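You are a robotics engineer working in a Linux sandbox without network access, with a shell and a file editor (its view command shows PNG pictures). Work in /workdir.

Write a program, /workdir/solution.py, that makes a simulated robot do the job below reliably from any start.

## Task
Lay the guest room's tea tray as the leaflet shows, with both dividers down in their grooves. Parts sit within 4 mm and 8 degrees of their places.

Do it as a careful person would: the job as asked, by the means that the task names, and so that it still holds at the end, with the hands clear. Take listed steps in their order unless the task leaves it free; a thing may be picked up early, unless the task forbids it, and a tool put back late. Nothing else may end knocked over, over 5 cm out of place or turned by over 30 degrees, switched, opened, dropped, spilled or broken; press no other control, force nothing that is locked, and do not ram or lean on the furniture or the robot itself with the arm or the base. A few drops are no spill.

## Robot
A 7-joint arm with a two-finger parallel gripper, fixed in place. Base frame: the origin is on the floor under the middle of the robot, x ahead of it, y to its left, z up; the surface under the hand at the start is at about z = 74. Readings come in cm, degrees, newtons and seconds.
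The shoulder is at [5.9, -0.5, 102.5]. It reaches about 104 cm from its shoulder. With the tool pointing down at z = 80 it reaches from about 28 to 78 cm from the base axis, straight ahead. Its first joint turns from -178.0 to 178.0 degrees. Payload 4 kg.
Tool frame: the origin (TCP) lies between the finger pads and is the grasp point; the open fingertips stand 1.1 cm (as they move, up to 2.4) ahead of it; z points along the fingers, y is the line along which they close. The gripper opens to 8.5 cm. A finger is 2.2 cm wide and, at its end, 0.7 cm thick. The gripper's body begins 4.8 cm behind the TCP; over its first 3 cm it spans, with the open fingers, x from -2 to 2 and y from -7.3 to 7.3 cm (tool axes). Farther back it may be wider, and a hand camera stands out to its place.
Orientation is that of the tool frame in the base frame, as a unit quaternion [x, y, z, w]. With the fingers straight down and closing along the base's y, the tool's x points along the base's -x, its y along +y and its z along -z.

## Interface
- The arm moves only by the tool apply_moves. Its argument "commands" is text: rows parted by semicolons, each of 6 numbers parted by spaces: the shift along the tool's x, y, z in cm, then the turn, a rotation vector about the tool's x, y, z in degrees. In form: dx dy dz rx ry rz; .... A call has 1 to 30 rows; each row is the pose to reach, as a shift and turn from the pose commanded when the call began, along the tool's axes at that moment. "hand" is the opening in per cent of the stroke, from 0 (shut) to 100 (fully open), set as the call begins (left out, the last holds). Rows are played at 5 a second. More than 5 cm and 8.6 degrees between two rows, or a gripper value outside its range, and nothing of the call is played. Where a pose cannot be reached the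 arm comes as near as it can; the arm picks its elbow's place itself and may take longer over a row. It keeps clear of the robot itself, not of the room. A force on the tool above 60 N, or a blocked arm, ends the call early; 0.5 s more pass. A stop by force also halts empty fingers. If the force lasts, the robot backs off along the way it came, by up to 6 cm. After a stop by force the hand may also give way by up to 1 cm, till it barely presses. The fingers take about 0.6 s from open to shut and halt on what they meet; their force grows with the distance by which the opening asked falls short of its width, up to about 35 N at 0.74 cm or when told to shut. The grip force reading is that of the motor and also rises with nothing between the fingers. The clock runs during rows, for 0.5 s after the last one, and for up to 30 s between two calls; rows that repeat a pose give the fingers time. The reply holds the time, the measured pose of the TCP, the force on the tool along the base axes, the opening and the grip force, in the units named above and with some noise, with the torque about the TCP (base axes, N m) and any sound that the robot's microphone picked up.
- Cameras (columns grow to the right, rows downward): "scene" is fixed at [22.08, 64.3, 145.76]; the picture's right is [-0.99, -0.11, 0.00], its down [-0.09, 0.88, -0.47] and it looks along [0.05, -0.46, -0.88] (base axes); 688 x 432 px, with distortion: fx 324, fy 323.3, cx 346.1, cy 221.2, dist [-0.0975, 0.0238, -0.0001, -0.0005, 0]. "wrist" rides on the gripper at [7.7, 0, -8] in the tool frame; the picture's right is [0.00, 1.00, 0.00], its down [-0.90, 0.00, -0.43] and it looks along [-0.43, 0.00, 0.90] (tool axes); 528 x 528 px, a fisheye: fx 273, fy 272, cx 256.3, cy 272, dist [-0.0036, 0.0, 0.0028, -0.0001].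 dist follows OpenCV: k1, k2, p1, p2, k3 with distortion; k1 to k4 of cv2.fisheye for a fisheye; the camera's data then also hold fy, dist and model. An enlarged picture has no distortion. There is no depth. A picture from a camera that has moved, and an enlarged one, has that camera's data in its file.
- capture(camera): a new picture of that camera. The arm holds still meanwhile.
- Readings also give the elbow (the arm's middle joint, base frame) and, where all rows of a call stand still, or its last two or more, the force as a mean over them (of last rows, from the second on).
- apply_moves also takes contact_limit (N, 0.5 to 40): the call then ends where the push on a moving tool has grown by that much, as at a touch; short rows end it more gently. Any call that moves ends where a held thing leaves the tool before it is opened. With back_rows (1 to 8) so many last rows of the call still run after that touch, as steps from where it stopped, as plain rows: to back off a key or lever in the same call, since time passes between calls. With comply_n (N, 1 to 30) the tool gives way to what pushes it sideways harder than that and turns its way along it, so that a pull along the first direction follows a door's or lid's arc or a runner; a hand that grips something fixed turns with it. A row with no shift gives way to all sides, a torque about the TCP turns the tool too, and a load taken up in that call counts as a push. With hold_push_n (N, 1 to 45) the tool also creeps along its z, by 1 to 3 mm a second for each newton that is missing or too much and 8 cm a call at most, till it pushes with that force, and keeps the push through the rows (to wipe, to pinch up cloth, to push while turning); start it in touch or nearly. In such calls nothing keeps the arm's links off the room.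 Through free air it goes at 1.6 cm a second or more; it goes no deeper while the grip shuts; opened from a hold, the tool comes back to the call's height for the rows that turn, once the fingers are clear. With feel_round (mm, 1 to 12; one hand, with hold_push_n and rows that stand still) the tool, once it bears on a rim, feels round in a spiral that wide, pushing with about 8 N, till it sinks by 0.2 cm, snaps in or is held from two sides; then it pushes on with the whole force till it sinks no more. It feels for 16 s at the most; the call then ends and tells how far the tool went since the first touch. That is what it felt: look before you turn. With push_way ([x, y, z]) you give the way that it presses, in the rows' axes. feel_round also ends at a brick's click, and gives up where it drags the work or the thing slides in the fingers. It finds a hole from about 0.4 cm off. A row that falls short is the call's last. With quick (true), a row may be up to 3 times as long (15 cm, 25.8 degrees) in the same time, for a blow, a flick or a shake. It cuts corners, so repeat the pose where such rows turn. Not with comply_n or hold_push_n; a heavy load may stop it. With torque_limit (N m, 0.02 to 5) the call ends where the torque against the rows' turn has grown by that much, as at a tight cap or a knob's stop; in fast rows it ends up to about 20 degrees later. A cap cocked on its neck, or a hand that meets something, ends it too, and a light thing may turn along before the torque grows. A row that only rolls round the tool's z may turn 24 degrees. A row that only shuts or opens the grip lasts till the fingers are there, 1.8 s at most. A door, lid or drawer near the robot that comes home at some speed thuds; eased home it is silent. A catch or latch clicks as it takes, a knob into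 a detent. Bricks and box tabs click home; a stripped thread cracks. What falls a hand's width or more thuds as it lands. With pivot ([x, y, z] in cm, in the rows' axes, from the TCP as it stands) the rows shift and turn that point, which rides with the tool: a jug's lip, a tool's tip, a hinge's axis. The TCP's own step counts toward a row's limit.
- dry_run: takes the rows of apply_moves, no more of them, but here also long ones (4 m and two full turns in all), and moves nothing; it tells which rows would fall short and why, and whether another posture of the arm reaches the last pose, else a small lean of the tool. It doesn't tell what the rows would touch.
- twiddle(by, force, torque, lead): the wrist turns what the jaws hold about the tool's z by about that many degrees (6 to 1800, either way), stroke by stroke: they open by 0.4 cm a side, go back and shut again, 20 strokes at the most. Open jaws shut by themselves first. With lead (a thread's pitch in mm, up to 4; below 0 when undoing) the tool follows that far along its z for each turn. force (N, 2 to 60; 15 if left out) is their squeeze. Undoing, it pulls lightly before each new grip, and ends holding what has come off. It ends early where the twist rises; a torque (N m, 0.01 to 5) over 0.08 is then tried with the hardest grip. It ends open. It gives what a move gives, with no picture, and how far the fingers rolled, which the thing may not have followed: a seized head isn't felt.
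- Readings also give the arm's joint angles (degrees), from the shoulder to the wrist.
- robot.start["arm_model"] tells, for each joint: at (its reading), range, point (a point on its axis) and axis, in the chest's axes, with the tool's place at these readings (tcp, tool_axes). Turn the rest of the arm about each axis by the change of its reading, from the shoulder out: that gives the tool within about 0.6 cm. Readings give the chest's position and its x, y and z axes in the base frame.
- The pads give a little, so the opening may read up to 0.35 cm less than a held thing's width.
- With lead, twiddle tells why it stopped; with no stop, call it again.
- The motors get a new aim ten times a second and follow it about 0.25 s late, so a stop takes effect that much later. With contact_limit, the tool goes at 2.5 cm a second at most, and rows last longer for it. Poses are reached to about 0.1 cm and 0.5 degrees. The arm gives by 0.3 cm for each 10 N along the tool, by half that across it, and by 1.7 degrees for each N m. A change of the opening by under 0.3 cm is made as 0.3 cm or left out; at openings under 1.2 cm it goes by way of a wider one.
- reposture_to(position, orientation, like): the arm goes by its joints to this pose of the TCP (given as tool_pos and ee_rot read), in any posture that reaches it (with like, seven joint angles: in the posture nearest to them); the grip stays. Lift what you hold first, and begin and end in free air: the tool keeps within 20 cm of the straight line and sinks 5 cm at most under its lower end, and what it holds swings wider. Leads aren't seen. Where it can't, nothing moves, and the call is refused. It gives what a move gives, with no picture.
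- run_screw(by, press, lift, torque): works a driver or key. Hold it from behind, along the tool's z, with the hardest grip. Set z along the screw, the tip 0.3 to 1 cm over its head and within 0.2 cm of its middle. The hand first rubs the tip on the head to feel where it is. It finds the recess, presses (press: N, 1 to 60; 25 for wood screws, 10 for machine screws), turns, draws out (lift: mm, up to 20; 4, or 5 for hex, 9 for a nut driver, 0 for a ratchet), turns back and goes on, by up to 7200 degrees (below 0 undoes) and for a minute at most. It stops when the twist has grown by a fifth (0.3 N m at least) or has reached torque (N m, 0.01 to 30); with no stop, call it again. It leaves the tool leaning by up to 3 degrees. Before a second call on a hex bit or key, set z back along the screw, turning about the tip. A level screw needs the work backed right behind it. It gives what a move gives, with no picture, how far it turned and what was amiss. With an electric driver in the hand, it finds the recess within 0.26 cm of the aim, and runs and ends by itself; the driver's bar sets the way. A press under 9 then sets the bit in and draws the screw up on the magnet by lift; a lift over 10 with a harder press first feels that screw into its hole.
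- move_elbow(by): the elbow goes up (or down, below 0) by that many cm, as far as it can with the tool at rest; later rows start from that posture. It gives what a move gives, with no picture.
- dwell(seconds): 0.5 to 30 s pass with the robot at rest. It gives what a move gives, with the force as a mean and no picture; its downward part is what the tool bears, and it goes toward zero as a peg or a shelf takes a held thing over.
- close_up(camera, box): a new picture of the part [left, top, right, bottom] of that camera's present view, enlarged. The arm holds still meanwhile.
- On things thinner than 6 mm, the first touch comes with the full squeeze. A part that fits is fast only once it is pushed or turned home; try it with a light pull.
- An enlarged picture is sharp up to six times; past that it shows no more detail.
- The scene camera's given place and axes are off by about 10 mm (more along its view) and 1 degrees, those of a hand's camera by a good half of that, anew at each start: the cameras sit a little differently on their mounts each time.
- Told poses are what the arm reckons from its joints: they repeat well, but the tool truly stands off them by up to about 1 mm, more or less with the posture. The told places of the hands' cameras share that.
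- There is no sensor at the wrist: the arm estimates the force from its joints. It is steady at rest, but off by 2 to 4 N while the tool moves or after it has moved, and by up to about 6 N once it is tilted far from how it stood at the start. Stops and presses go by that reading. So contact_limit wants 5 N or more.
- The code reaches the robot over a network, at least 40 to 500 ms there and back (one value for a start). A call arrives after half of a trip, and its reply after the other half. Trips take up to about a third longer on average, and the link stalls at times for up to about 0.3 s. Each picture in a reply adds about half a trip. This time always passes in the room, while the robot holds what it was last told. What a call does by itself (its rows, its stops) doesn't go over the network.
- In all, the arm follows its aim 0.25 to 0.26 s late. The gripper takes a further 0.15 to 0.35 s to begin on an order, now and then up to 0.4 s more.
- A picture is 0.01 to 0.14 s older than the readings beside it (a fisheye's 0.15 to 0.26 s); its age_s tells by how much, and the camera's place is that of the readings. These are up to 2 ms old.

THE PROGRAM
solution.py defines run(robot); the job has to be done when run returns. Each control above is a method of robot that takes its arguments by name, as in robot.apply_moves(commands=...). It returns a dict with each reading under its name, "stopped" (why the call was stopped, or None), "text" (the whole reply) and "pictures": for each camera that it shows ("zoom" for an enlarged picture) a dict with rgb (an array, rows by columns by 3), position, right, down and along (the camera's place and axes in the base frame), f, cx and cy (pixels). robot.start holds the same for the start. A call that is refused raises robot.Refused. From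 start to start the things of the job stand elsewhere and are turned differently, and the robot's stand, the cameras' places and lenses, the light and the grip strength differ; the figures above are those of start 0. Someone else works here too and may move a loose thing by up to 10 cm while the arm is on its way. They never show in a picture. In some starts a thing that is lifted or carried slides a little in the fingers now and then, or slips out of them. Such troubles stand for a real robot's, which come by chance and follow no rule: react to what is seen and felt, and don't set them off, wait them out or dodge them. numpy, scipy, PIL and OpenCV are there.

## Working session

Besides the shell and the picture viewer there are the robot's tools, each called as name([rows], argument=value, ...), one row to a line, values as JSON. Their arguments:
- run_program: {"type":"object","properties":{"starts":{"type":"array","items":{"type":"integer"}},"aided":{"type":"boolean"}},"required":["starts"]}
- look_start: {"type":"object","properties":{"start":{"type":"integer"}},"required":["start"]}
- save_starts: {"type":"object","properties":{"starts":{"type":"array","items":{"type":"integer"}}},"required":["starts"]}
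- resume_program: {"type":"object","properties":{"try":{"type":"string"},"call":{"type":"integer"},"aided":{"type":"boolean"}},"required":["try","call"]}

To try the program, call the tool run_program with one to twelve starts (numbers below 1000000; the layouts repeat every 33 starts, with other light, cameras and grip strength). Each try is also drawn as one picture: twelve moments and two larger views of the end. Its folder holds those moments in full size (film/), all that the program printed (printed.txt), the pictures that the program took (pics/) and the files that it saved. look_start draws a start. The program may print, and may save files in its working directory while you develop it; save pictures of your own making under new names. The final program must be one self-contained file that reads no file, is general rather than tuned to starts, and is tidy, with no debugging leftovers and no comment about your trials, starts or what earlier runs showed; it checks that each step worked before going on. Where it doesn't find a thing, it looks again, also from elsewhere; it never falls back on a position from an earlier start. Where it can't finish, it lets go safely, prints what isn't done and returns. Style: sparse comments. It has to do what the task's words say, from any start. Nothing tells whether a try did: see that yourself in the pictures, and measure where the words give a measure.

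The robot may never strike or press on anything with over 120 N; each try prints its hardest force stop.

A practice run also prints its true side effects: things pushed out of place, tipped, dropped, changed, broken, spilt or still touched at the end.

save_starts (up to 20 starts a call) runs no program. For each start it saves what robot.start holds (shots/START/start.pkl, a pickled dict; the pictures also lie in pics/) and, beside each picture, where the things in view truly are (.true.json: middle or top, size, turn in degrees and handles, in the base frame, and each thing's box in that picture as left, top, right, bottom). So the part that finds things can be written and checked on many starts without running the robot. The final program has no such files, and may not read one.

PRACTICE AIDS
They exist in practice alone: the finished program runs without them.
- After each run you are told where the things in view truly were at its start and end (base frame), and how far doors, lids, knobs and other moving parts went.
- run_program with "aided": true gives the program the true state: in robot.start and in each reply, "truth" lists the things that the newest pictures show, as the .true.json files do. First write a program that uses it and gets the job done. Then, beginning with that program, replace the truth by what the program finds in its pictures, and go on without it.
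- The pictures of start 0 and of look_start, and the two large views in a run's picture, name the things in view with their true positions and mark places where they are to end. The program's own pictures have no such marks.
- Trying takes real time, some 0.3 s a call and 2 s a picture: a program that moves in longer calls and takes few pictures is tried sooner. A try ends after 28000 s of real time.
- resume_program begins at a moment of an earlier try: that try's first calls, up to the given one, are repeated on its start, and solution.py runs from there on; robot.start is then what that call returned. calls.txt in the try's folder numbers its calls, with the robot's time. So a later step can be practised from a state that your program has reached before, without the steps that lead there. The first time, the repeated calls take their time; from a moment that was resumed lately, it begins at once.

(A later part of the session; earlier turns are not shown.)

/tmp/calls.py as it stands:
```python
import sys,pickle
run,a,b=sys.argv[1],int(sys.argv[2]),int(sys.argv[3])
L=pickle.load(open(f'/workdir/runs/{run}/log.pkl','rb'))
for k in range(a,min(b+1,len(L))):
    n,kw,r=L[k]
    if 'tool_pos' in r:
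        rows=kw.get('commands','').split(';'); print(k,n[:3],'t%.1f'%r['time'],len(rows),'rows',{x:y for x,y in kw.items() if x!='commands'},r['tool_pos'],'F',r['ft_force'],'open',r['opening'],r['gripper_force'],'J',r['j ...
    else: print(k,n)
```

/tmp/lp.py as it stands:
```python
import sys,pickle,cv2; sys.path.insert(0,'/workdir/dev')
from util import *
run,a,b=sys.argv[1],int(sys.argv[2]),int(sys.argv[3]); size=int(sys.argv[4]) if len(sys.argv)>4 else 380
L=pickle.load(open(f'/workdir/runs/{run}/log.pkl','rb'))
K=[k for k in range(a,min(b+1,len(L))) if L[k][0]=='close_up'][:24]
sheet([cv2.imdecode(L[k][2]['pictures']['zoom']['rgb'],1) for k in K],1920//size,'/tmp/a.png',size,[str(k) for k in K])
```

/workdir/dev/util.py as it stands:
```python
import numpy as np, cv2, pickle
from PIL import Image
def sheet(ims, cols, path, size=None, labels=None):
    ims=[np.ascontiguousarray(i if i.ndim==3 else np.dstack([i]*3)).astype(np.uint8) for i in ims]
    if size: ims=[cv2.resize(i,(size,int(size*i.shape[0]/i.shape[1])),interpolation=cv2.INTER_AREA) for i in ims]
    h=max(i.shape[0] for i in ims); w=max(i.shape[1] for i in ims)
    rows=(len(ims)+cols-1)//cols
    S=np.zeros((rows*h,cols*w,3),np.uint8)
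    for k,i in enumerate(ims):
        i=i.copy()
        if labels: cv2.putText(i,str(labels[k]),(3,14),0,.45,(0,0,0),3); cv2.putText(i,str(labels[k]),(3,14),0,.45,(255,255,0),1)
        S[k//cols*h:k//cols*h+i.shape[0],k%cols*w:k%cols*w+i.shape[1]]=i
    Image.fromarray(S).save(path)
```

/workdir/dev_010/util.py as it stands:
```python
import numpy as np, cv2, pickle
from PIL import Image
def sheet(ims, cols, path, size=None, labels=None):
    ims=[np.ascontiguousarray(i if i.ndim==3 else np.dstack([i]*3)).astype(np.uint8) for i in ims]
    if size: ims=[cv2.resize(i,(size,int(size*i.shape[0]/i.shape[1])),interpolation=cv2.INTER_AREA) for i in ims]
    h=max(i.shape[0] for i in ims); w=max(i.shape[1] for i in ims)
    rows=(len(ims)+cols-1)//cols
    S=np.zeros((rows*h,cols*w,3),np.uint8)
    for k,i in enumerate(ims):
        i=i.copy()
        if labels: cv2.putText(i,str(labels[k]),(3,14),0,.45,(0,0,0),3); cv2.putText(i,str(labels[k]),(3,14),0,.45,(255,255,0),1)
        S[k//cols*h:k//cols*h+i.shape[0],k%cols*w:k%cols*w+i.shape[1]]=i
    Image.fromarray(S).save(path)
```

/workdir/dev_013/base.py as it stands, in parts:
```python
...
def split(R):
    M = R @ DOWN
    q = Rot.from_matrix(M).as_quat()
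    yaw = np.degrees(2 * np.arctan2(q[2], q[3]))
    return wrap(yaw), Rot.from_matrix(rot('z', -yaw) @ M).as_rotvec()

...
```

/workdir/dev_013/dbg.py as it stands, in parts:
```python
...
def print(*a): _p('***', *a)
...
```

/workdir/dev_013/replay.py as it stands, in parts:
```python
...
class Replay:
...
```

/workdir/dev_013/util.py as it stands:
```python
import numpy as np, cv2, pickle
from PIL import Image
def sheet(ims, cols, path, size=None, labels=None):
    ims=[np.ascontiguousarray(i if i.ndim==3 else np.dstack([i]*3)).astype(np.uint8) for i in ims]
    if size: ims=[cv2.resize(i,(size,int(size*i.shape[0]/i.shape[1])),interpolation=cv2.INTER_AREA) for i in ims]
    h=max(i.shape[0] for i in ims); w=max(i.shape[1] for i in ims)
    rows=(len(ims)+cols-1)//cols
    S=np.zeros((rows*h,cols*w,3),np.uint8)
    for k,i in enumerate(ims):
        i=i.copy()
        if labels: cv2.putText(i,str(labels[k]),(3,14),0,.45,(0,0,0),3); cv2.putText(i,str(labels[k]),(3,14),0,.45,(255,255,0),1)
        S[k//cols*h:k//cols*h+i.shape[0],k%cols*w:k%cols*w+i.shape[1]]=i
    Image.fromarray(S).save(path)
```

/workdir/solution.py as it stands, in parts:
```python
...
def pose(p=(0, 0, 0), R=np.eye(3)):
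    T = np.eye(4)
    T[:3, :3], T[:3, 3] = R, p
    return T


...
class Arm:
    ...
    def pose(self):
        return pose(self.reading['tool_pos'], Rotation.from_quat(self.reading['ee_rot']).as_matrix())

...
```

```bash
cd /workdir; cat runs/013_start14/trace.txt | cut -c1-200 | sed -n '/cup/,$p' | awk '$1>225' | head -80; python3 /tmp/calls.py 013_start14 255 305 | grep -v close_up | cut -c1-360
```

```text
226   429  INSPECT left biscuit carton OK [0.02 -0.06 -0.16 | 0.8 0.8 -0.6] 0.87/186 tray [-0.01 0.00 0.00 | 0.0 0.0 0.0] 0.85/350
228   432  plan biscuit carton cost 20/0 w 3.0 gap 0.90 lean 0 0 twist 94 6 to [2.40 -5.00 1.90 | 0.0 0.0 90.0] 0.2s
231   436  refit biscuit carton [24.64 -15.10 0.90 | 0.0 0.0 147.6] 0.85/103
234   441  picked open 2.91 force 6.1 inhand [-0.02 0.00 -0.10 | 0.1 0.2 -0.2]
236   445  inhand [-0.07 0.08 -0.14 | 0.4 1.4 -0.4] 0.73 F 5.9 0.1s
237   446  lined [0.00 0.04 -0.02 | -0.3 0.1 0.2] tray [-0.03 -0.06 0.00 | -0.0 -0.0 0.0] 0.77/109
239   450  lowered 0.02 [0.00 0.01 0.37 | 0.2 0.1 0.3] [-1.8, 0.7, -0.5]
245   459  INSPECT right biscuit carton OK [0.02 -0.02 -0.12 | -0.3 -0.5 0.7] 0.90/188 tray [-0.04 0.08 0.00 | -0.0 0.0 -0.1] 0.75/328
247   462  plan cup cost 6/0 w 5.7 gap 0.90 lean 0 0 twist 56 -99 to [-9.80 -4.80 4.30 | 0.0 0.0 180.0] 0.1s
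250   469  refit cup [-27.23 0.04 3.19 | -0.0 0.0 -8.1] 0.89/195
253   475  picked open 5.6 force 18.4 inhand [-0.04 0.00 -0.03 | -0.1 -0.1 -0.1]
255   481 *** dropped cup [-15.55 -3.14 7.53 | -0.1 -0.4 -122.8]
257   483 *** left cup: the cup slipped out
264   496  search cup [-17.41 -2.93 3.20 | 90.0 -65.0 -176.6] 0.56 0.94 12.7s
266   512  plan cup cost 109/4 w 5.7 gap 0.90 lean 37 60 twist -26 -115 to [-9.80 -4.80 4.30 | 0.0 0.0 180.0] 0.0s
268   518 *** left cup: the arm stopped short: out of reach
271   523  plan cup cost 116/23 w 5.7 gap 0.90 lean 30 60 twist -8 69 to [-9.80 -4.80 4.30 | 0.0 0.0 180.0] 0.0s
274   529  refit cup None 0.26/193
274   529 *** left cup: the cup is no longer there
281   544  search cup [-17.10 -3.11 3.20 | 90.0 25.0 166.1] 0.55 0.90 14.6s
283   561  plan none 0.0s
283   561  plan cup cost 139/27 w 5.7 gap 0.90 lean 5 5 twist -27 -51 to [27.00 -9.55 3.21 | 90.0 25.0 89.9] 1.5s
286   569  refit cup None 0.23/194
286   569 *** left cup: the cup is no longer there
293   584  search cup [-17.32 -2.84 3.20 | 90.0 37.0 -174.4] 0.57 0.92 14.2s
295   601  plan cup cost 117/20 w 5.7 gap 0.90 lean 33 60 twist -15 -103 to [-9.80 -4.80 4.30 | 0.0 0.0 180.0] 0.0s
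297   607 *** left cup: the arm stopped short: out of reach
300   612  plan cup cost 117/20 w 5.7 gap 0.90 lean 33 60 twist -18 -103 to [-9.80 -4.80 4.30 | 0.0 0.0 180.0] 0.1s
302   618 *** left cup: the arm stopped short: out of reach
305   622  plan cup cost 110/11 w 5.7 gap 0.90 lean 30 60 twist -7 69 to [-9.80 -4.80 4.30 | 0.0 0.0 180.0] 0.0s
308   628  refit cup None 0.32/206
308   628 *** left cup: the cup is no longer there
315   643  search cup [-17.31 -2.85 3.20 | 90.0 40.0 -174.7] 0.57 0.92 12.4s
317   659  plan cup cost 4/0 w 5.7 gap 0.90 lean 0 0 twist 28 -75 to [9.80 -4.80 4.30 | 0.0 0.0 0.0] 0.0s
320   663  refit cup [26.67 6.92 3.20 | 0.0 -0.0 91.3] 0.81/203
323   669  picked open 5.57 force 18.3 inhand [0.03 0.00 -0.02 | -0.4 -0.1 0.0]
325   673  inhand [0.01 -0.00 0.05 | -0.4 0.0 -0.1] 0.73 F 19.2 0.7s
326   675  lined [-0.00 -0.02 -0.01 | 0.1 0.0 -0.2] tray [-0.04 0.01 0.00 | -0.0 -0.0 -0.0] 0.70/112
328   679  lowered 0.07 [-0.02 0.07 0.07 | 0.1 0.1 -0.3] [-1.6, -0.6, 1.0]
334   688  INSPECT right cup OK [-0.08 0.08 -0.00 | 0.0 -0.0 -0.1] 0.78/98 tray [-0.07 -0.03 0.00 | -0.0 -0.0 -0.0] 0.88/238
340   698 review tray [-0.02 0.01 0.00 | -0.0 -0.0 -0.0] 0.83/1164
340   698 *** Not done: left cup
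255 app t480.6 3 rows {'hand': 71.2} [31.26, 43.47, 84.51] F [-0.8, 1.1, -0.2] open 6.05 0.0 J [51.6, 39.3, -12.9, 90.8, 10.2, 51.2, -55.7]  
256 app t481.6 2 rows {} [31.26, 43.49, 84.5] F [-0.6, 1.3, 0.1] open 6.05 0.0 J [51.6, 39.3, -12.9, 90.8, 10.2, 51.2, -55.7]  
257 app t482.7 1 rows {'hand': 77.6} [31.25, 43.49, 84.5] F [-0.9, 1.1, -0.7] open 6.64 0.0 J [51.6, 39.3, -12.9, 90.8, 10.2, 51.2, -55.7]  
258 app t484.7 7 rows {} [31.25, 43.55, 92.45] F [-1.9, -1.1, -1.5] open 6.64 0.2 J [51.0, 33.4, -14.0, 84.8, 8.3, 62.9, -54.1]  
259 app t487.9 13 rows {} [31.79, 42.65, 97.94] F [-1.5, 1.3, 0.1] open 6.64 0.1 J [61.0, 28.6, 3.3, 80.9, -1.3, 70.4, -115.0]  
261 app t492.2 18 rows {} [31.82, 44.36, 97.86] F [-0.8, 0.3, 0.8] open 6.64 0.0 J [45.9, 32.9, -23.9, 77.0, 13.4, 72.8, -10.3]  
263 app t496.5 18 rows {} [30.27, 43.54, 97.93] F [0.3, 1.0, -0.4] open 6.64 0.1 J [31.3, 38.8, -53.8, 79.6, 31.2, 76.9, 91.0]  
265 app t511.6 8 rows {} [31.04, 44.51, 99.11] F [-1.4, -1.4, -0.2] open 6.64 0.1 J [35.0, 37.5, -47.2, 75.5, 27.0, 78.3, 70.5]  
267 app t513.7 1 rows {'hand': 88.2} [31.04, 44.51, 99.1] F [-1.4, -1.4, -0.3] open 7.55 0.0 J [35.0, 37.5, -47.2, 75.5, 27.0, 78.3, 70.5]  
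268 app t518.4 21 rows {} [31.7, 50.48, 84.18] F [0.3, -1.9, 2.4] open 7.55 0.1 J [69.1, 76.0, 3.3, 18.3, 9.1, 116.4, -23.9]  ['out of reach, approached as far as the arm can: row 20 (row 20: joint 6 at its end (1 is at the shoulder); short by 1.5 cm and 5.0 degrees)']
269 app t519.3 7 rows {} [31.61, 50.69, 84.74] F [-1.1, -1.0, 0.2] open 7.55 0.1 J [70.5, 76.2, 13.0, 16.9, 0.6, 117.5, -22.0]  ['out of reach, approached as far as the arm can: row 1 (row 1: joint 6 at its end (1 is at the shoulder); short by 0.8 cm and 0.0 degrees)']
270 app t522.9 15 rows {} [29.38, 45.45, 99.34] F [-0.5, -1.0, -1.6] open 7.55 0.1 J [78.4, 30.9, 26.4, 77.0, -13.5, 75.3, -80.3]  
272 app t524.9 1 rows {'hand': 88.2} [29.38, 45.45, 99.33] F [-0.3, -1.0, -1.8] open 7.55 0.1 J [78.3, 30.9, 26.4, 77.0, -13.5, 75.3, -80.3]  
273 app t528.8 17 rows {} [33.78, 48.9, 83.81] F [0.4, 0.5, 0.5] open 7.55 0.0 J [58.0, 72.2, 4.3, 26.2, -9.6, 110.9, -6.7]  
275 app t531.2 7 rows {} [34.53, 49.58, 85.76] F [-1.6, 0.5, 0.3] open 7.55 0.1 J [56.1, 75.2, -7.6, 16.2, 0.6, 117.5, -9.9]  ['out of reach, approached as far as the arm can: row 2 (row 2: joint 6 at its end (1 is at the shoulder); short by 0.5 cm and 0.0 degrees)']
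276 app t535.5 19 rows {} [30.75, 44.16, 97.89] F [-1.6, -0.3, -0.4] open 7.55 0.1 J [70.4, 30.0, 16.1, 79.5, -8.4, 71.8, -108.8]  
278 app t539.8 18 rows {} [30.71, 45.83, 97.9] F [-1.9, -1.6, -0.7] open 7.55 0.0 J [54.6, 32.4, -12.0, 75.4, 6.7, 72.9, -5.3]  
280 app t544.1 18 rows {} [29.27, 44.98, 97.88] F [-2.6, 0.8, -0.2] open 7.55 0.1 J [39.1, 35.6, -41.2, 78.4, 23.5, 74.3, 97.6]  
282 app t561.1 8 rows {} [31.03, 44.17, 99.18] F [-2.8, 1.2, 0.8] open 7.55 0.0 J [40.8, 33.8, -34.5, 76.2, 19.1, 75.9, 75.9]  
284 app t564.3 1 rows {'hand': 88.2} [31.03, 44.17, 99.17] F [-2.8, 1.1, 0.9] open 7.55 0.0 J [40.8, 33.8, -34.5, 76.2, 19.1, 75.9, 75.9]  
285 app t569.1 21 rows {} [32.39, 45.21, 84.27] F [-0.8, -1.9, 0.8] open 7.55 0.0 J [54.2, 39.8, -4.4, 89.3, -2.3, 49.0, -24.8]  
287 app t572.2 7 rows {} [32.75, 44.57, 92.24] F [-1.2, 0.0, -1.2] open 7.55 0.1 J [53.3, 33.4, -4.6, 84.4, -2.3, 60.3, -24.8]  
288 app t575.9 16 rows {} [30.73, 43.76, 97.91] F [-2.3, -0.9, -1.1] open 7.55 0.0 J [71.6, 29.4, 17.8, 80.7, -8.8, 71.0, -108.9]  
290 app t580.2 18 rows {} [30.75, 45.51, 97.93] F [-2.4, 1.0, 0.2] open 7.55 0.1 J [55.9, 32.0, -9.1, 75.9, 4.8, 72.8, -3.4]  
292 app t584.5 18 rows {} [29.2, 44.6, 97.81] F [-2.6, 0.3, -0.9] open 7.55 0.1 J [40.1, 34.5, -38.4, 79.2, 21.4, 73.4, 99.0]  
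294 app t601.1 8 rows {} [31.1, 44.47, 99.13] F [-1.9, -1.3, 0.3] open 7.55 0.0 J [42.5, 33.4, -31.7, 75.9, 17.6, 75.4, 77.2]  
296 app t602.8 1 rows {'hand': 88.2} [31.1, 44.47, 99.13] F [-1.9, -1.2, 0.4] open 7.55 0.2 J [42.5, 33.4, -31.7, 75.9, 17.6, 75.4, 77.3]  
297 app t607.2 20 rows {} [33.19, 50.36, 84.83] F [-0.8, -1.9, 1.1] open 7.55 0.0 J [63.3, 75.9, 2.4, 15.8, 1.1, 117.4, -13.7]  ['out of reach, approached as far as the arm can: row 19 (row 19: joint 6 at its end (1 is at the shoulder); short by 1.5 cm and 4.0 degrees)']
298 app t608.1 7 rows {} [33.12, 50.47, 85.35] F [-1.6, -2.3, -0.9] open 7.55 0.1 J [63.4, 75.3, 2.3, 15.8, 1.1, 117.6, -13.8]  ['out of reach, approached as far as the arm can: row 1 (row 1: joint 6 at its end (1 is at the shoulder); short by 0.8 cm and 0.0 degrees)']
299 app t611.9 16 rows {} [29.44, 45.33, 99.27] F [-2.2, 0.4, 1.1] open 7.55 0.1 J [72.4, 29.8, 16.8, 77.3, -8.9, 73.9, -83.9]  
301 app t613.8 1 rows {'hand': 88.2} [29.44, 45.33, 99.26] F [-2.2, 0.3, 1.2] open 7.55 0.0 J [72.4, 29.8, 16.8, 77.3, -8.9, 73.9, -83.9]  
302 app t617.5 16 rows {} [33.16, 49.92, 84.62] F [-0.2, -3.2, 1.4] open 7.55 0.1 J [64.2, 75.7, 9.5, 16.8, -4.9, 117.5, -15.2]  ['out of reach, approached as far as the arm can: row 15 (row 15: joint 6 at its end (1 is at the shoulder); short by 0.8 cm and 3.0 degrees)']
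303 app t618.2 7 rows {} [33.12, 50.09, 85.12] F [-0.5, -1.4, -0.1] open 7.55 0.0 J [63.4, 75.3, 2.9, 16.5, 1.0, 117.5, -16.6]  ['out of reach, approached as far as the arm can: row 1 (row 1: joint 6 at its end (1 is at the shoulder); short by 0.8 cm and 0.0 degrees)']
304 app t621.8 15 rows {} [29.42, 45.38, 99.61] F [-3.1, -1.0, -0.3] open 7.55 0.0 J [72.4, 29.8, 16.8, 76.5, -8.8, 74.9, -84.1]  
```

```bash
cd /workdir; python3 /tmp/lp.py 013_start14 258 287 480
```

```text
(no output)
```

View /tmp/a.png

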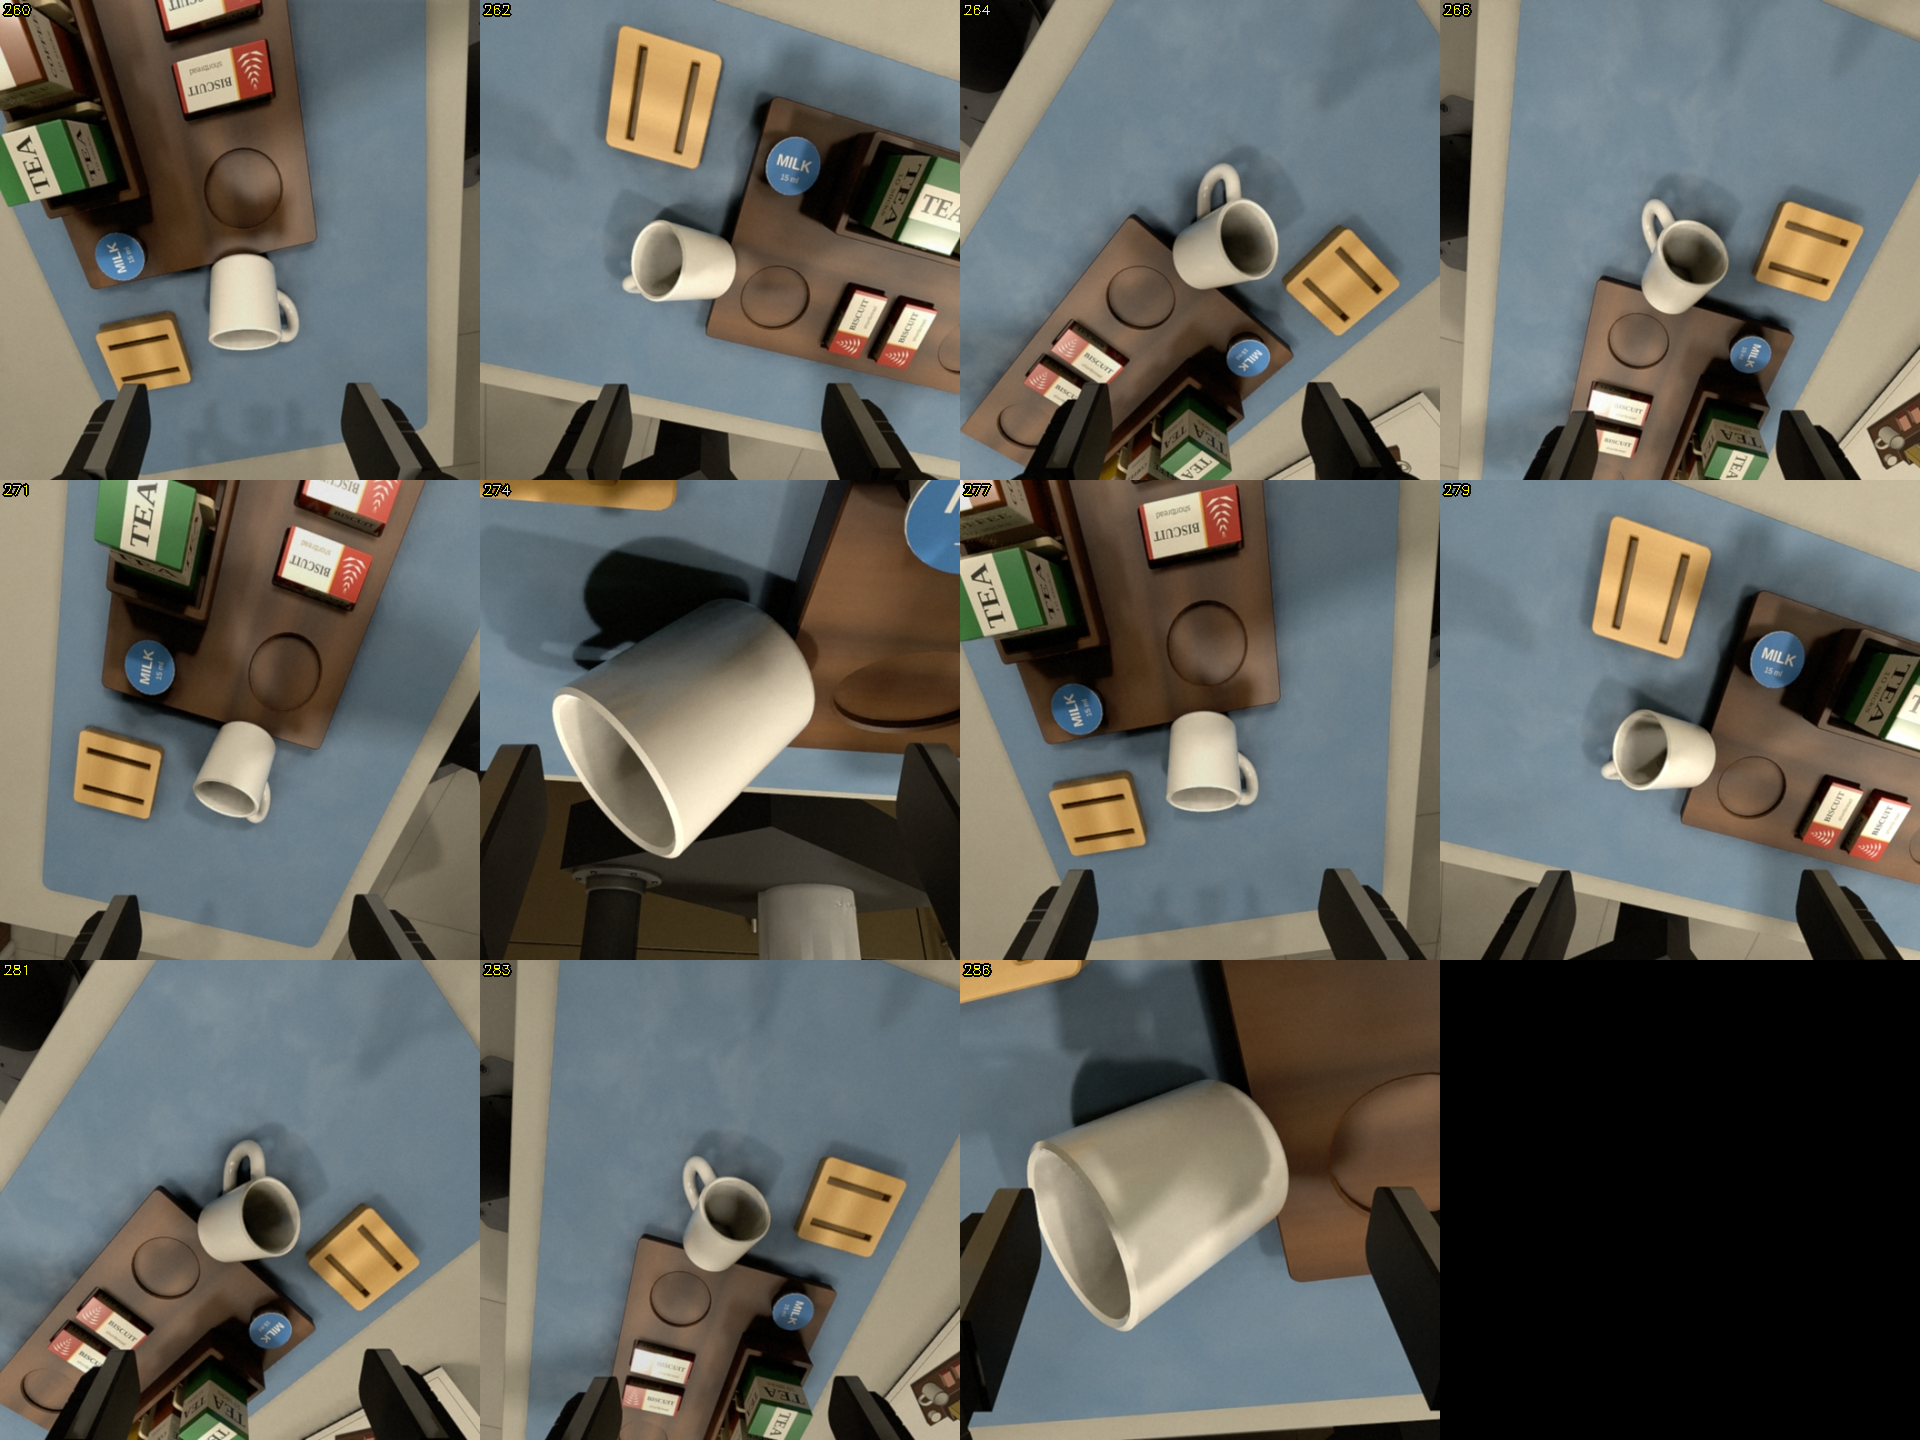

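```bash
cd /workdir; for r in runs/00[5-9]_* runs/01[0-2]_*; do if [ -f $r/trace.txt ] && grep -q "slipped" $r/trace.txt; then echo == $r; grep -B3 -A3 "slipped" $r/trace.txt | cut -c1-170; fi; done | head -150
```

```text
== runs/009_start3
271   463  picked open 6.14 force 3.6 inhand [0.00 -0.03 -0.05 | 0.5 -0.0 -0.1]
273   468  inhand [-0.10 -0.19 -0.23 | 0.7 -0.2 -0.0] 0.86 F 3.3 0.1s
274   470  lined [-0.07 0.05 -0.01 | -0.1 -0.1 0.0] tray [0.15 -0.05 0.00 | -0.0 -0.0 0.0] 0.71/130
275   472 *** right biscuit carton: the biscuit carton slipped out
278   477  search biscuit carton [-2.72 -6.53 4.60 | 139.0 90.0 49.6] 0.78 0.91 3.4s
280   484  plan none 0.1s
280   484  plan biscuit carton cost 480 w 3.0 gap 0.90 lean 0 0 twist -5 -9 to [33.01 -9.56 3.12 | -176.4 90.0 48.6] 16.9s
== runs/009_start7
 22    43  refit divider [-20.67 7.51 3.09 | -0.0 0.0 179.9] 0.79/64
 25    48  picked open 5.59 force 16.5 inhand [-0.05 0.00 0.03 | 0.1 -0.2 0.4]
 26    48    STOP stopped in row 14: the held thing left the tool; the command [1.5, 0.7, -0.4] 0.0 5.12
 26    52 *** left divider: the divider slipped out
 29    55  search divider [-21.70 8.64 2.22 | 96.6 85.4 -172.8] 0.73 0.97 1.3s
 31    59  plan none 0.0s
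 31    59  plan none 1.5s
== runs/010_start2
136   319  refit milk pot [23.00 -16.99 1.25 | 0.0 -0.0 45.0] 0.87/81
139   326  picked open 3.71 force 17.7 inhand [-0.02 0.01 -0.01 | -0.3 -0.1 0.1]
140   326    STOP stopped in row 11: the held thing left the tool; the command [0.1, -0.1, 0.7] 0.1 3.43
141   330 *** right milk pot: the milk pot slipped out
148   347  search milk pot [18.31 -6.76 1.25 | 0.0 0.0 45.1] 0.92 0.88 0.4s
150   350  plan milk pot cost 0/0 w 3.8 gap 0.90 lean 0 0 twist 93 96 to [12.40 5.80 2.05 | 0.0 0.0 60.0] 0.4s
153   356  refit milk pot [18.30 -6.76 1.25 | 0.0 0.0 45.1] 0.88/85
== runs/010_start6
234   532  refit cup [31.38 8.60 3.21 | -0.0 -0.0 -160.1] 0.80/168
237   539  picked open 5.6 force 20.6 inhand [-0.07 0.00 -0.06 | 0.0 -0.0 0.3]
238   539    STOP stopped in row 7: the held thing left the tool; the commande [0.8, 0.6, 0.7] 0.2 5.16
239   543 *** right cup: the cup slipped out
246   560  search cup [30.75 7.96 3.77 | -4.8 22.0 -149.7] 0.89 0.99 0.8s
248   564  plan cup cost 20/0 w 5.7 gap 0.90 lean 9 15 twist -25 101 to [9.80 -4.80 4.30 | 0.0 0.0 0.0] 0.1s
251   572  refit cup [30.76 7.98 3.83 | -4.8 22.6 -149.6] 0.88/191
== runs/010_start7
 60   115  refit tea carton [29.56 -3.57 4.39 | 0.0 0.0 92.2] 0.89/177
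 63   120  picked open 4.56 force 7.7 inhand [-0.01 0.00 -0.03 | -0.2 -0.1 0.1]
 64   120    STOP stopped in row 6: the held thing left the tool; the commande [0.0, -0.6, 0.3] 0.1 4.32
 65   123 *** tea carton: the tea carton slipped out
 72   137  search tea carton [29.51 -3.57 4.39 | 0.0 0.0 92.0] 0.91 0.81 0.6s
 74   140  plan tea carton cost 2/0 w 4.6 gap 0.90 lean 0 0 twist 29 83 to [-5.20 5.80 6.40 | 0.0 0.0 180.0] 0.0s
 77   146  refit tea carton [29.50 -3.57 4.39 | 0.0 0.0 92.1] 0.90/177
== runs/010_start9
283   529  refit cup [-20.04 -17.03 3.20 | -0.0 -0.0 -108.1] 0.75/222
286   536  picked open 5.62 force 15.9 inhand [0.10 0.00 0.02 | 0.3 -0.2 -0.1]
287   536    STOP stopped in row 10: the held thing left the tool; the command [1.5, 1.5, 0.0] 0.1 5.34
288   540 *** left cup: the cup slipped out
295   553  search cup [-16.36 -12.63 3.74 | -7.1 23.2 -133.8] 0.90 0.93 0.8s
297   556  plan cup cost 17/0 w 5.7 gap 0.90 lean 17 7 twist -59 -88 to [-9.80 -4.80 4.30 | 0.0 0.0 180.0] 0.0s
300   564  refit cup [-16.35 -12.61 3.78 | -7.0 23.3 -133.8] 0.82/198
```

```bash
cd /workdir; python3 /tmp/lp.py 013_start1 105 126 480; cp /tmp/a.png /tmp/b.png; grep -n "coffee" runs/013_start3/trace.txt | cut -c1-170 | head -30
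```

```text
5: 17    27  search coffee carton [-33.49 -1.26 4.41 | -0.0 -0.0 112.1] 0.90 0.99 0.7s
17: 25    54 *** drops {np.str_('tea'): np.float64(0.46368802980086854), np.str_('coffee'): np.float64(0.7918582927037771), np.str_('cup'): np.float64(0.7403097361418755)
57:132   265  plan coffee carton cost 3/0 w 4.6 gap 0.90 lean 0 0 twist -13 -92 to [0.00 5.80 6.40 | 0.0 0.0 0.0] 0.2s
58:135   271  refit coffee carton [-33.48 -1.31 4.23 | 0.1 -0.1 112.3] 0.95/177
60:140   283 *** dropped coffee [-3.72 5.02 17.90 | 0.4 0.1 12.3]
61:142   285 *** coffee carton: the coffee carton slipped out
62:149   298  search coffee carton None False 20.2s
63:155   331  search coffee carton [-23.84 8.18 3.45 | 27.6 81.2 118.3] 0.53 0.71 8.3s
64:157   343  refit coffee carton None 0.40/118
65:157   343 *** coffee carton: something has been moved
66:164   356  search coffee carton [-10.54 7.47 3.20 | 167.3 90.0 168.5] 0.57 0.54 20.9s
67:166   380  refit coffee carton None 0.41/91
68:166   380 *** coffee carton: something has been moved
69:173   393  search coffee carton [-7.73 22.50 3.78 | -177.7 -2.6 86.8] 0.51 0.57 17.7s
72:175   413 *** coffee carton: the coffee carton cannot be taken where it lies
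73:182   426  search coffee carton [-20.31 7.05 3.71 | 2.3 -90.0 87.2] 0.63 0.94 15.9s
74:184   445  refit coffee carton None 0.18/118
75:184   445 *** coffee carton: something has been moved
76:191   458  search coffee carton None False 15.4s
77:197   482  search coffee carton [-22.95 7.55 4.24 | 94.3 1.4 179.8] 0.52 0.69 8.7s
78:199   495  refit coffee carton None 0.42/131
79:199   495 *** coffee carton: something has been moved
80:206   508  search coffee carton [-13.62 4.23 5.90 | 180.0 0.0 178.7] 0.52 0.66 21.9s
81:208   533  refit coffee carton None 0.33/52
82:208   533 *** coffee carton: something has been moved
83:215   546  search coffee carton None False 16.0s
84:221   570  search coffee carton [-7.70 4.57 6.40 | -0.0 -0.0 -176.7] 0.56 0.70 8.5s
169:451  1052 *** Not done: coffee carton, left milk pot
```

View /tmp/b.png

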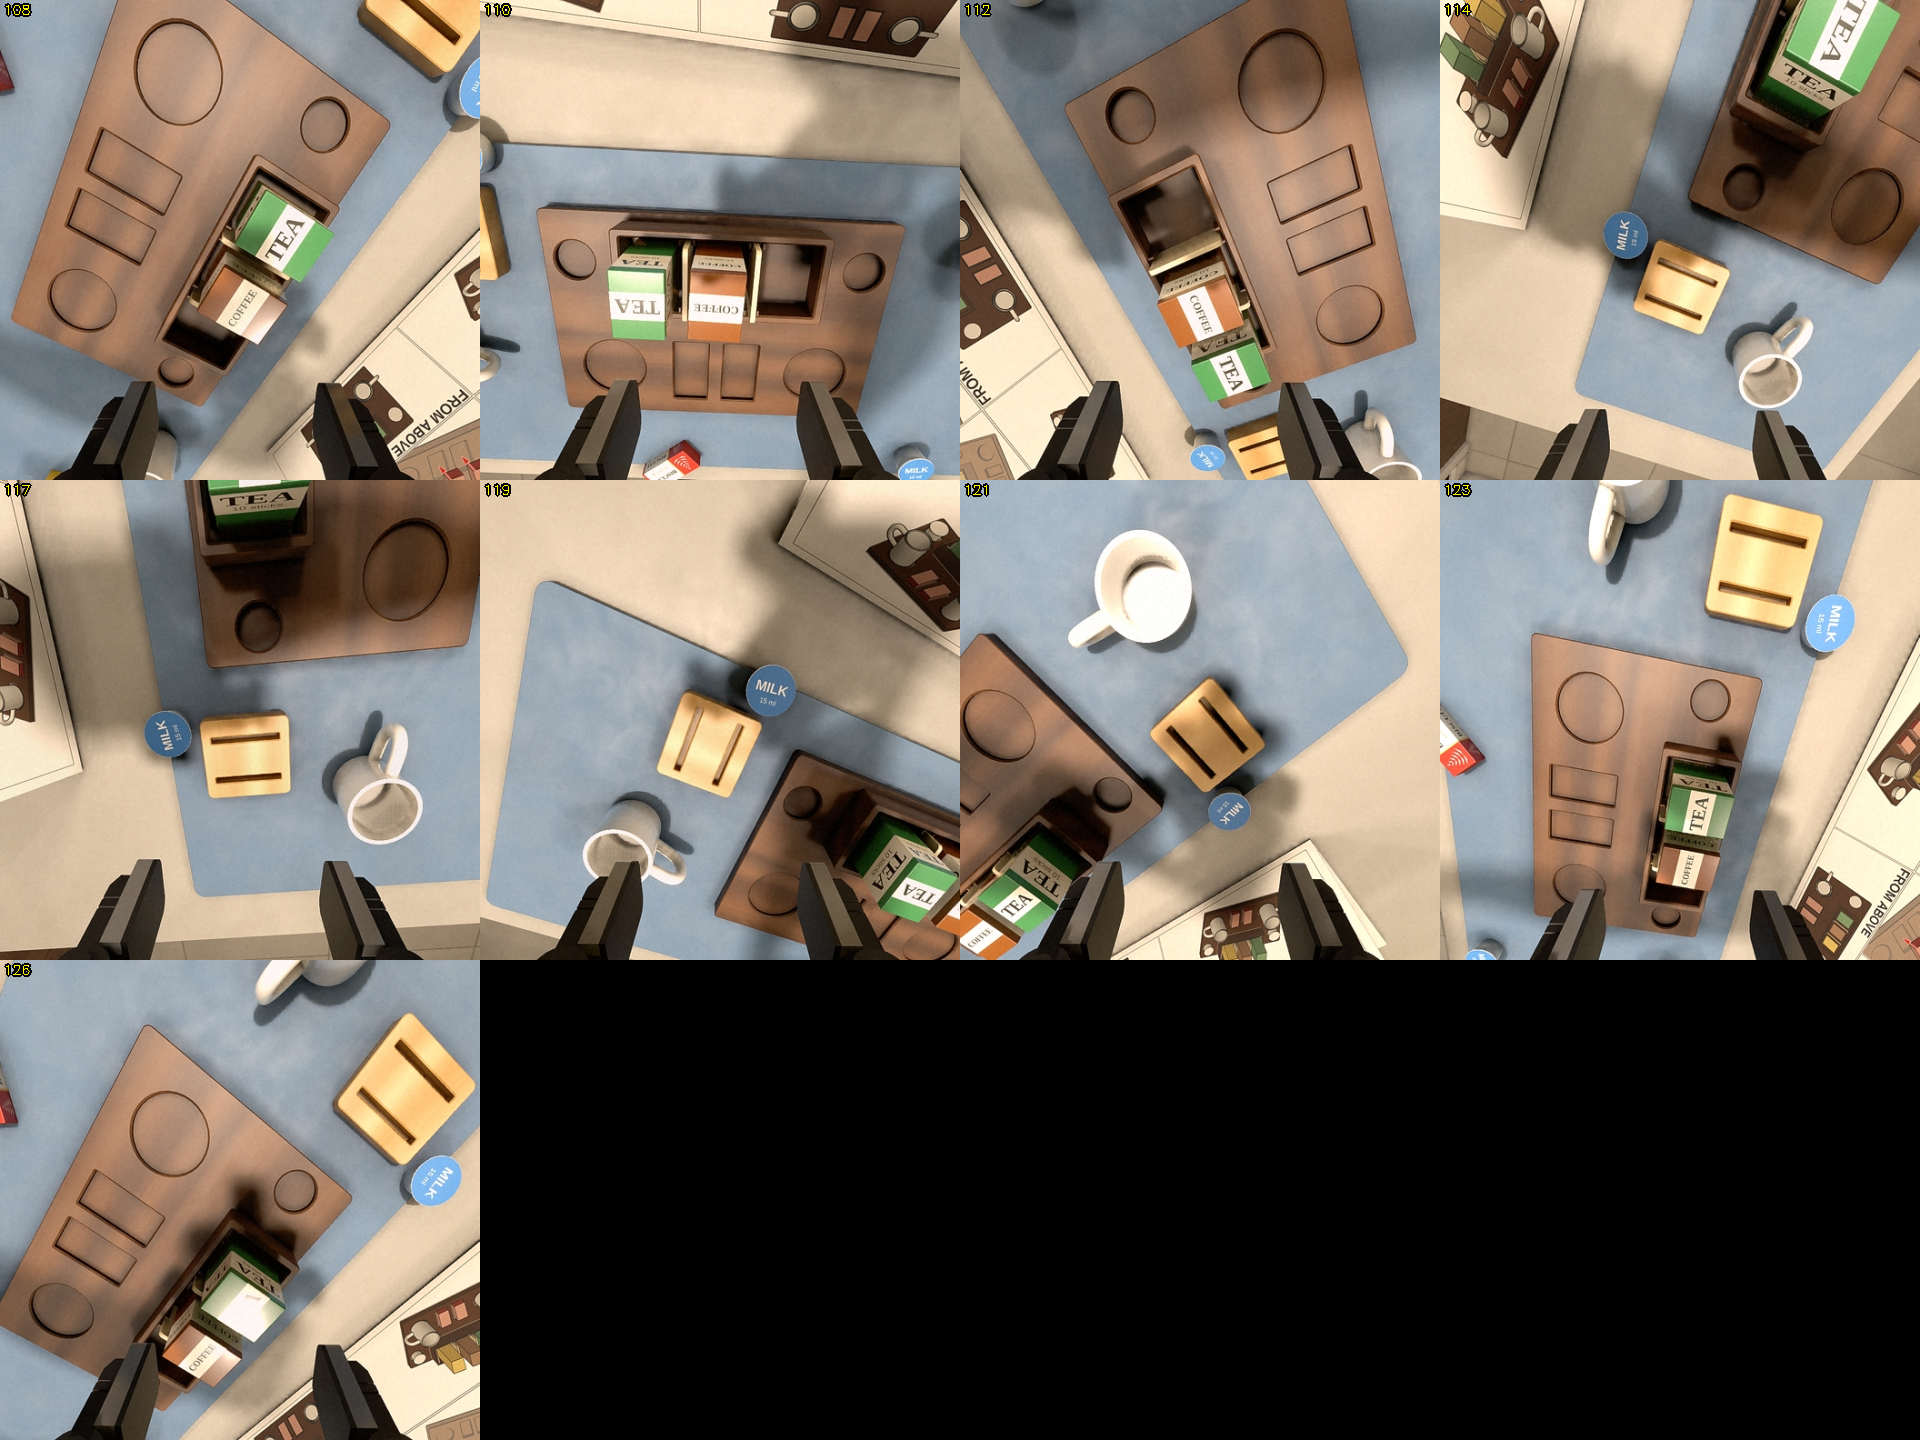

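```bash
cd /workdir; cat dev/gather.py dev/lib.py dev/util.py; ls -la runs/013_start*/ runs/010_start6 runs/009_start3 | head -70; du -sh runs /tmp
```

```text
import sys,pickle; sys.path.insert(0,'/workdir/dev')
from replay import *
for run in sys.argv[1:]:
    g={'__name__':'sol'}; exec(compile(open(f'/workdir/runs/{run}/solution.py').read(),'sol','exec'),g)
    rp=Replay(run); out=[]
    raw=lambda S:[(s.pose,s.half,s.rounding) for s in S]
    H=g['Hands']; old=H.look_in_hand
    def lih(s,old=old):
        d=dict(kind='hand',k=rp.k+1,name=s.part.shape.name,prior=s.in_hand.copy(),grasp=s.grasp.pose,width=s.grasp.width,tool=s.arm.pose,hiding=raw(s.room.hiding(s.arm.pose[:3,3]))); out.append(d)
        v=old(s); d['post']=s.in_hand.copy(); return v
    H.look_in_hand=lih
    E=g['Eyes']; oi=E.inspect
    def ins(s,part,slot,oi=oi):
        d=dict(kind='inspect',k0=rp.k+1,name=part.shape.name,slot=slot.name,prior=part.pose.copy(),goal=s.room.goal(slot),hiding=raw(s.room.hiding(s.room.goal(slot)[:3,3],part)))
        oi(s,part,slot); d.update(k1=rp.k,post=part.pose,ok=part.slot is not None); out.append(d)
    E.inspect=ins
    try: g['run'](rp)
    except End: pass
    pickle.dump(out,open(f'/workdir/runs/{run}/moments.pkl','wb')); print(run,len(out),rp.k)
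import os
_d=os.path.dirname(os.path.abspath(__file__))
for _f in sorted(f for f in os.listdir(_d) if f[0]=='p' and f[1].isdigit()):
    exec(compile(open(os.path.join(_d,_f)).read(),_f,'exec'))
from util import *
def overlay(v,items,solids=()):
    im=v.image.astype(np.uint8).copy()
    for sh,T in items:
        P,n,pol=visible_edges(v,sh,T,solids)
        for q in v.project(apply(T,P)): cv2.circle(im,tuple(int(a) for a in np.round(q*4)),4,(255,0,255),-1,cv2.LINE_AA,2)
    return im
import numpy as np, cv2, pickle
from PIL import Image
def sheet(ims, cols, path, size=None, labels=None):
    ims=[np.ascontiguousarray(i if i.ndim==3 else np.dstack([i]*3)).astype(np.uint8) for i in ims]
    if size: ims=[cv2.resize(i,(size,int(size*i.shape[0]/i.shape[1])),interpolation=cv2.INTER_AREA) for i in ims]
    h=max(i.shape[0] for i in ims); w=max(i.shape[1] for i in ims)
    rows=(len(ims)+cols-1)//cols
    S=np.zeros((rows*h,cols*w,3),np.uint8)
    for k,i in enumerate(ims):
        i=i.copy()
        if labels: cv2.putText(i,str(labels[k]),(3,14),0,.45,(0,0,0),3); cv2.putText(i,str(labels[k]),(3,14),0,.45,(255,255,0),1)
        S[k//cols*h:k//cols*h+i.shape[0],k%cols*w:k%cols*w+i.shape[1]]=i
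    Image.fromarray(S).save(path)
runs/009_start3:
total 36168
drwxr-xr-x  2 agent agent     4096 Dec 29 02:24 .
drwxr-xr-x 63 agent agent     4096 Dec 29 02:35 ..
-rw-r--r--  1 agent agent     7961 Jan  1  1970 calls.txt
-rw-r--r--  1 agent agent  1422332 Jan  1  1970 film.png
-rw-r--r--  1 agent agent 35493639 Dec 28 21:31 log.pkl
-rw-r--r--  1 agent agent      652 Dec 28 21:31 printed.txt
-rw-r--r--  1 agent agent    74137 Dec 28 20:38 solution.py
-rw-r--r--  1 agent agent    14824 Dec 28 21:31 trace.txt

runs/010_start6:
total 27048
drwxr-xr-x  2 agent agent     4096 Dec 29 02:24 .
drwxr-xr-x 63 agent agent     4096 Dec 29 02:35 ..
-rw-r--r--  1 agent agent     6119 Jan  1  1970 calls.txt
-rw-r--r--  1 agent agent  1362664 Jan  1  1970 film.png
-rw-r--r--  1 agent agent 26150517 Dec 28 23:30 log.pkl
-rw-r--r--  1 agent agent    60290 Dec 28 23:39 moments.pkl
-rw-r--r--  1 agent agent       77 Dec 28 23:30 printed.txt
-rw-r--r--  1 agent agent    83966 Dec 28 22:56 solution.py
-rw-r--r--  1 agent agent     9217 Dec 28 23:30 trace.txt

runs/013_start0/:
total 41348
drwxr-xr-x  4 agent agent     4096 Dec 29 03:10 .
drwxr-xr-x 63 agent agent     4096 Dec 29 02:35 ..
-rw-r--r--  1 agent agent     6900 Jan  1  1970 calls.txt
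drwxr-xr-x  2 agent agent     4096 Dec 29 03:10 film
-rw-r--r--  1 agent agent  1612404 Jan  1  1970 film.png
-rw-r--r--  1 agent agent 40594658 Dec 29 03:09 log.pkl
drwxr-xr-x  2 agent agent     4096 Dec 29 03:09 pics
-rw-r--r--  1 agent agent      623 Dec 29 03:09 printed.txt
-rw-r--r--  1 agent agent    86360 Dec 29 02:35 solution.py
-rw-r--r--  1 agent agent    10221 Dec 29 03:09 trace.txt

runs/013_start1/:
total 49168
drwxr-xr-x  4 agent agent     4096 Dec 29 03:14 .
drwxr-xr-x 63 agent agent     4096 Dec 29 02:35 ..
-rw-r--r--  1 agent agent     8164 Jan  1  1970 calls.txt
drwxr-xr-x  2 agent agent     4096 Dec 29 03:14 film
-rw-r--r--  1 agent agent  1660007 Jan  1  1970 film.png
-rw-r--r--  1 agent agent 48544689 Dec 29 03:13 log.pkl
drwxr-xr-x  2 agent agent    12288 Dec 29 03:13 pics
-rw-r--r--  1 agent agent      701 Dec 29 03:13 printed.txt
-rw-r--r--  1 agent agent    86360 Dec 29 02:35 solution.py
-rw-r--r--  1 agent agent    11825 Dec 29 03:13 trace.txt

runs/013_start11/:
total 38764
drwxr-xr-x  4 agent agent     4096 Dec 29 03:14 .
drwxr-xr-x 63 agent agent     4096 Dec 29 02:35 ..
-rw-r--r--  1 agent agent     8057 Jan  1  1970 calls.txt
drwxr-xr-x  2 agent agent     4096 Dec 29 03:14 film
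-rw-r--r--  1 agent agent  1441720 Jan  1  1970 film.png
-rw-r--r--  1 agent agent 38109806 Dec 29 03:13 log.pkl
drwxr-xr-x  2 agent agent    12288 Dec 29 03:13 pics
-rw-r--r--  1 agent agent      701 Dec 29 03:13 printed.txt
-rw-r--r--  1 agent agent    86360 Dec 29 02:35 solution.py
-rw-r--r--  1 agent agent    11796 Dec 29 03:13 trace.txt

runs/013_start14/:
total 40856
drwxr-xr-x  4 agent agent     4096 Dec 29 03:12 .
drwxr-xr-x 63 agent agent     4096 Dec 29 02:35 ..
-rw-r--r--  1 agent agent     7702 Jan  1  1970 calls.txt
drwxr-xr-x  2 agent agent     4096 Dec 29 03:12 film
-rw-r--r--  1 agent agent  1395687 Jan  1  1970 film.png
-rw-r--r--  1 agent agent 40299412 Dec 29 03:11 log.pkl
1.6G	runs
121M	/tmpdu: cannot read directory '/tmp/bash_tool_0bdac11d-7ea2-4b0c-8d4d-4ffcd303cadc': Permission denied
```

```bash
cd /workdir; mkdir -p dev/cases; cat > dev/cases.py <<'EOF'
"""Replays runs and stores each search that follows a slip as a case."""
import sys,pickle; sys.path.insert(0,'/workdir/dev')
from replay import *
for run in sys.argv[1:]:
    tr=open(f'/workdir/runs/{run}/trace.txt').read().split('\n')
    marks=[int(l.split()[0]) for l in tr if 'slipped out' in l]
    if not marks: continue
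    g={'__name__':'sol'}; exec(compile(open(f'/workdir/runs/{run}/solution.py').read(),'sol','exec'),g)
    rp=Replay(run,max(marks)+14); E=g['Eyes']; old=E.search; todo=list(marks); H=g['Hands']; oc=H.carry; last={}
    def carry(s,*a,oc=oc,**k):
        last['part']=s.part
        try: return oc(s,*a,**k)
        finally: last['T']=s.arm.pose@s.in_hand
    H.carry=carry
    def search(s,shape,views,centre,radius,old=old):
        r=old(s,shape,views,centre,radius)
        if todo and rp.k>todo[0] and radius<20 and shape is last['part'].shape:
            k=todo.pop(0); rm=s.room
            d=dict(run=run,k=k,name=shape.name,centre=centre,radius=radius,found=r,left=last['T'],tray=rm.tray,board=rm.board,rack=rm.rack,shoulder=s.arm.shoulder,
              parts=[(p.shape.name,p.pose,p.slot.name if p.slot else None) for p in rm.parts],start={a:b for a,b in rp.start.items() if a!='truth'},
              views=[dict(png=cv2.imencode('.png',v.image.astype(np.uint8))[1],pose=v.pose,f=v.f,centre=v.centre,white=v.white,hand=[(x.pose,x.half,x.rounding) for x in v.hand]) for v in views])
            pickle.dump(d,open(f'/workdir/dev/cases/{run}_{k:03d}.pkl','wb')); print(run,k,shape.name,r is not None,flush=True)
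        return r
    E.search=search
    try: g['run'](rp)
    except End: pass
EOF
(OMP_NUM_THREADS=1 python3 dev/cases.py 013_start0 013_start1 013_start7 010_start2 010_start6 009_start7 > /tmp/c1.log 2>&1 &) ; OMP_NUM_THREADS=1 timeout 560 python3 dev/cases.py 013_start3 013_start11 013_start14 010_start7 010_start9 009_start3; cat /tmp/c1.log
```

```text
013_start3 67 tea carton True
013_start3 142 coffee carton False
013_start3 400 cup True
013_start11 67 tea carton True
013_start11 170 coffee carton True
013_start11 246 milk pot True
013_start14 29 divider True
013_start14 86 tea carton True
013_start14 257 cup True
010_start7 65 tea carton True
013_start0 29 divider True
013_start0 126 sugar carton True
013_start0 212 milk pot True
013_start1 48 divider True
013_start1 105 coffee carton True
013_start1 206 milk pot True
013_start7 48 divider True
013_start7 86 tea carton True
013_start7 239 biscuit carton True
010_start2 141 milk pot True
010_start6 239 cup True
009_start7 26 divider TrueTraceback (most recent call last):
  File "/workdir/dev/cases.py", line 9, in <module>
    rp=Replay(run,max(marks)+14); E=g['Eyes']; old=E.search; todo=list(marks); H=g['Hands']; oc=H.carry; last={}
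  File "/workdir/dev/replay.py", line 7, in __init__
    s.log=pickle.load(open(f'/workdir/runs/{run}/log.pkl','rb')); s.start=s.log[0][2]; s.k=0; s.until=until
                      ~~~~^^^^^^^^^^^^^^^^^^^^^^^^^^^^^^^^^^^^^
FileNotFoundError: [Errno 2] No such file or directory: '/workdir/runs/010_start9/log.pkl'
```

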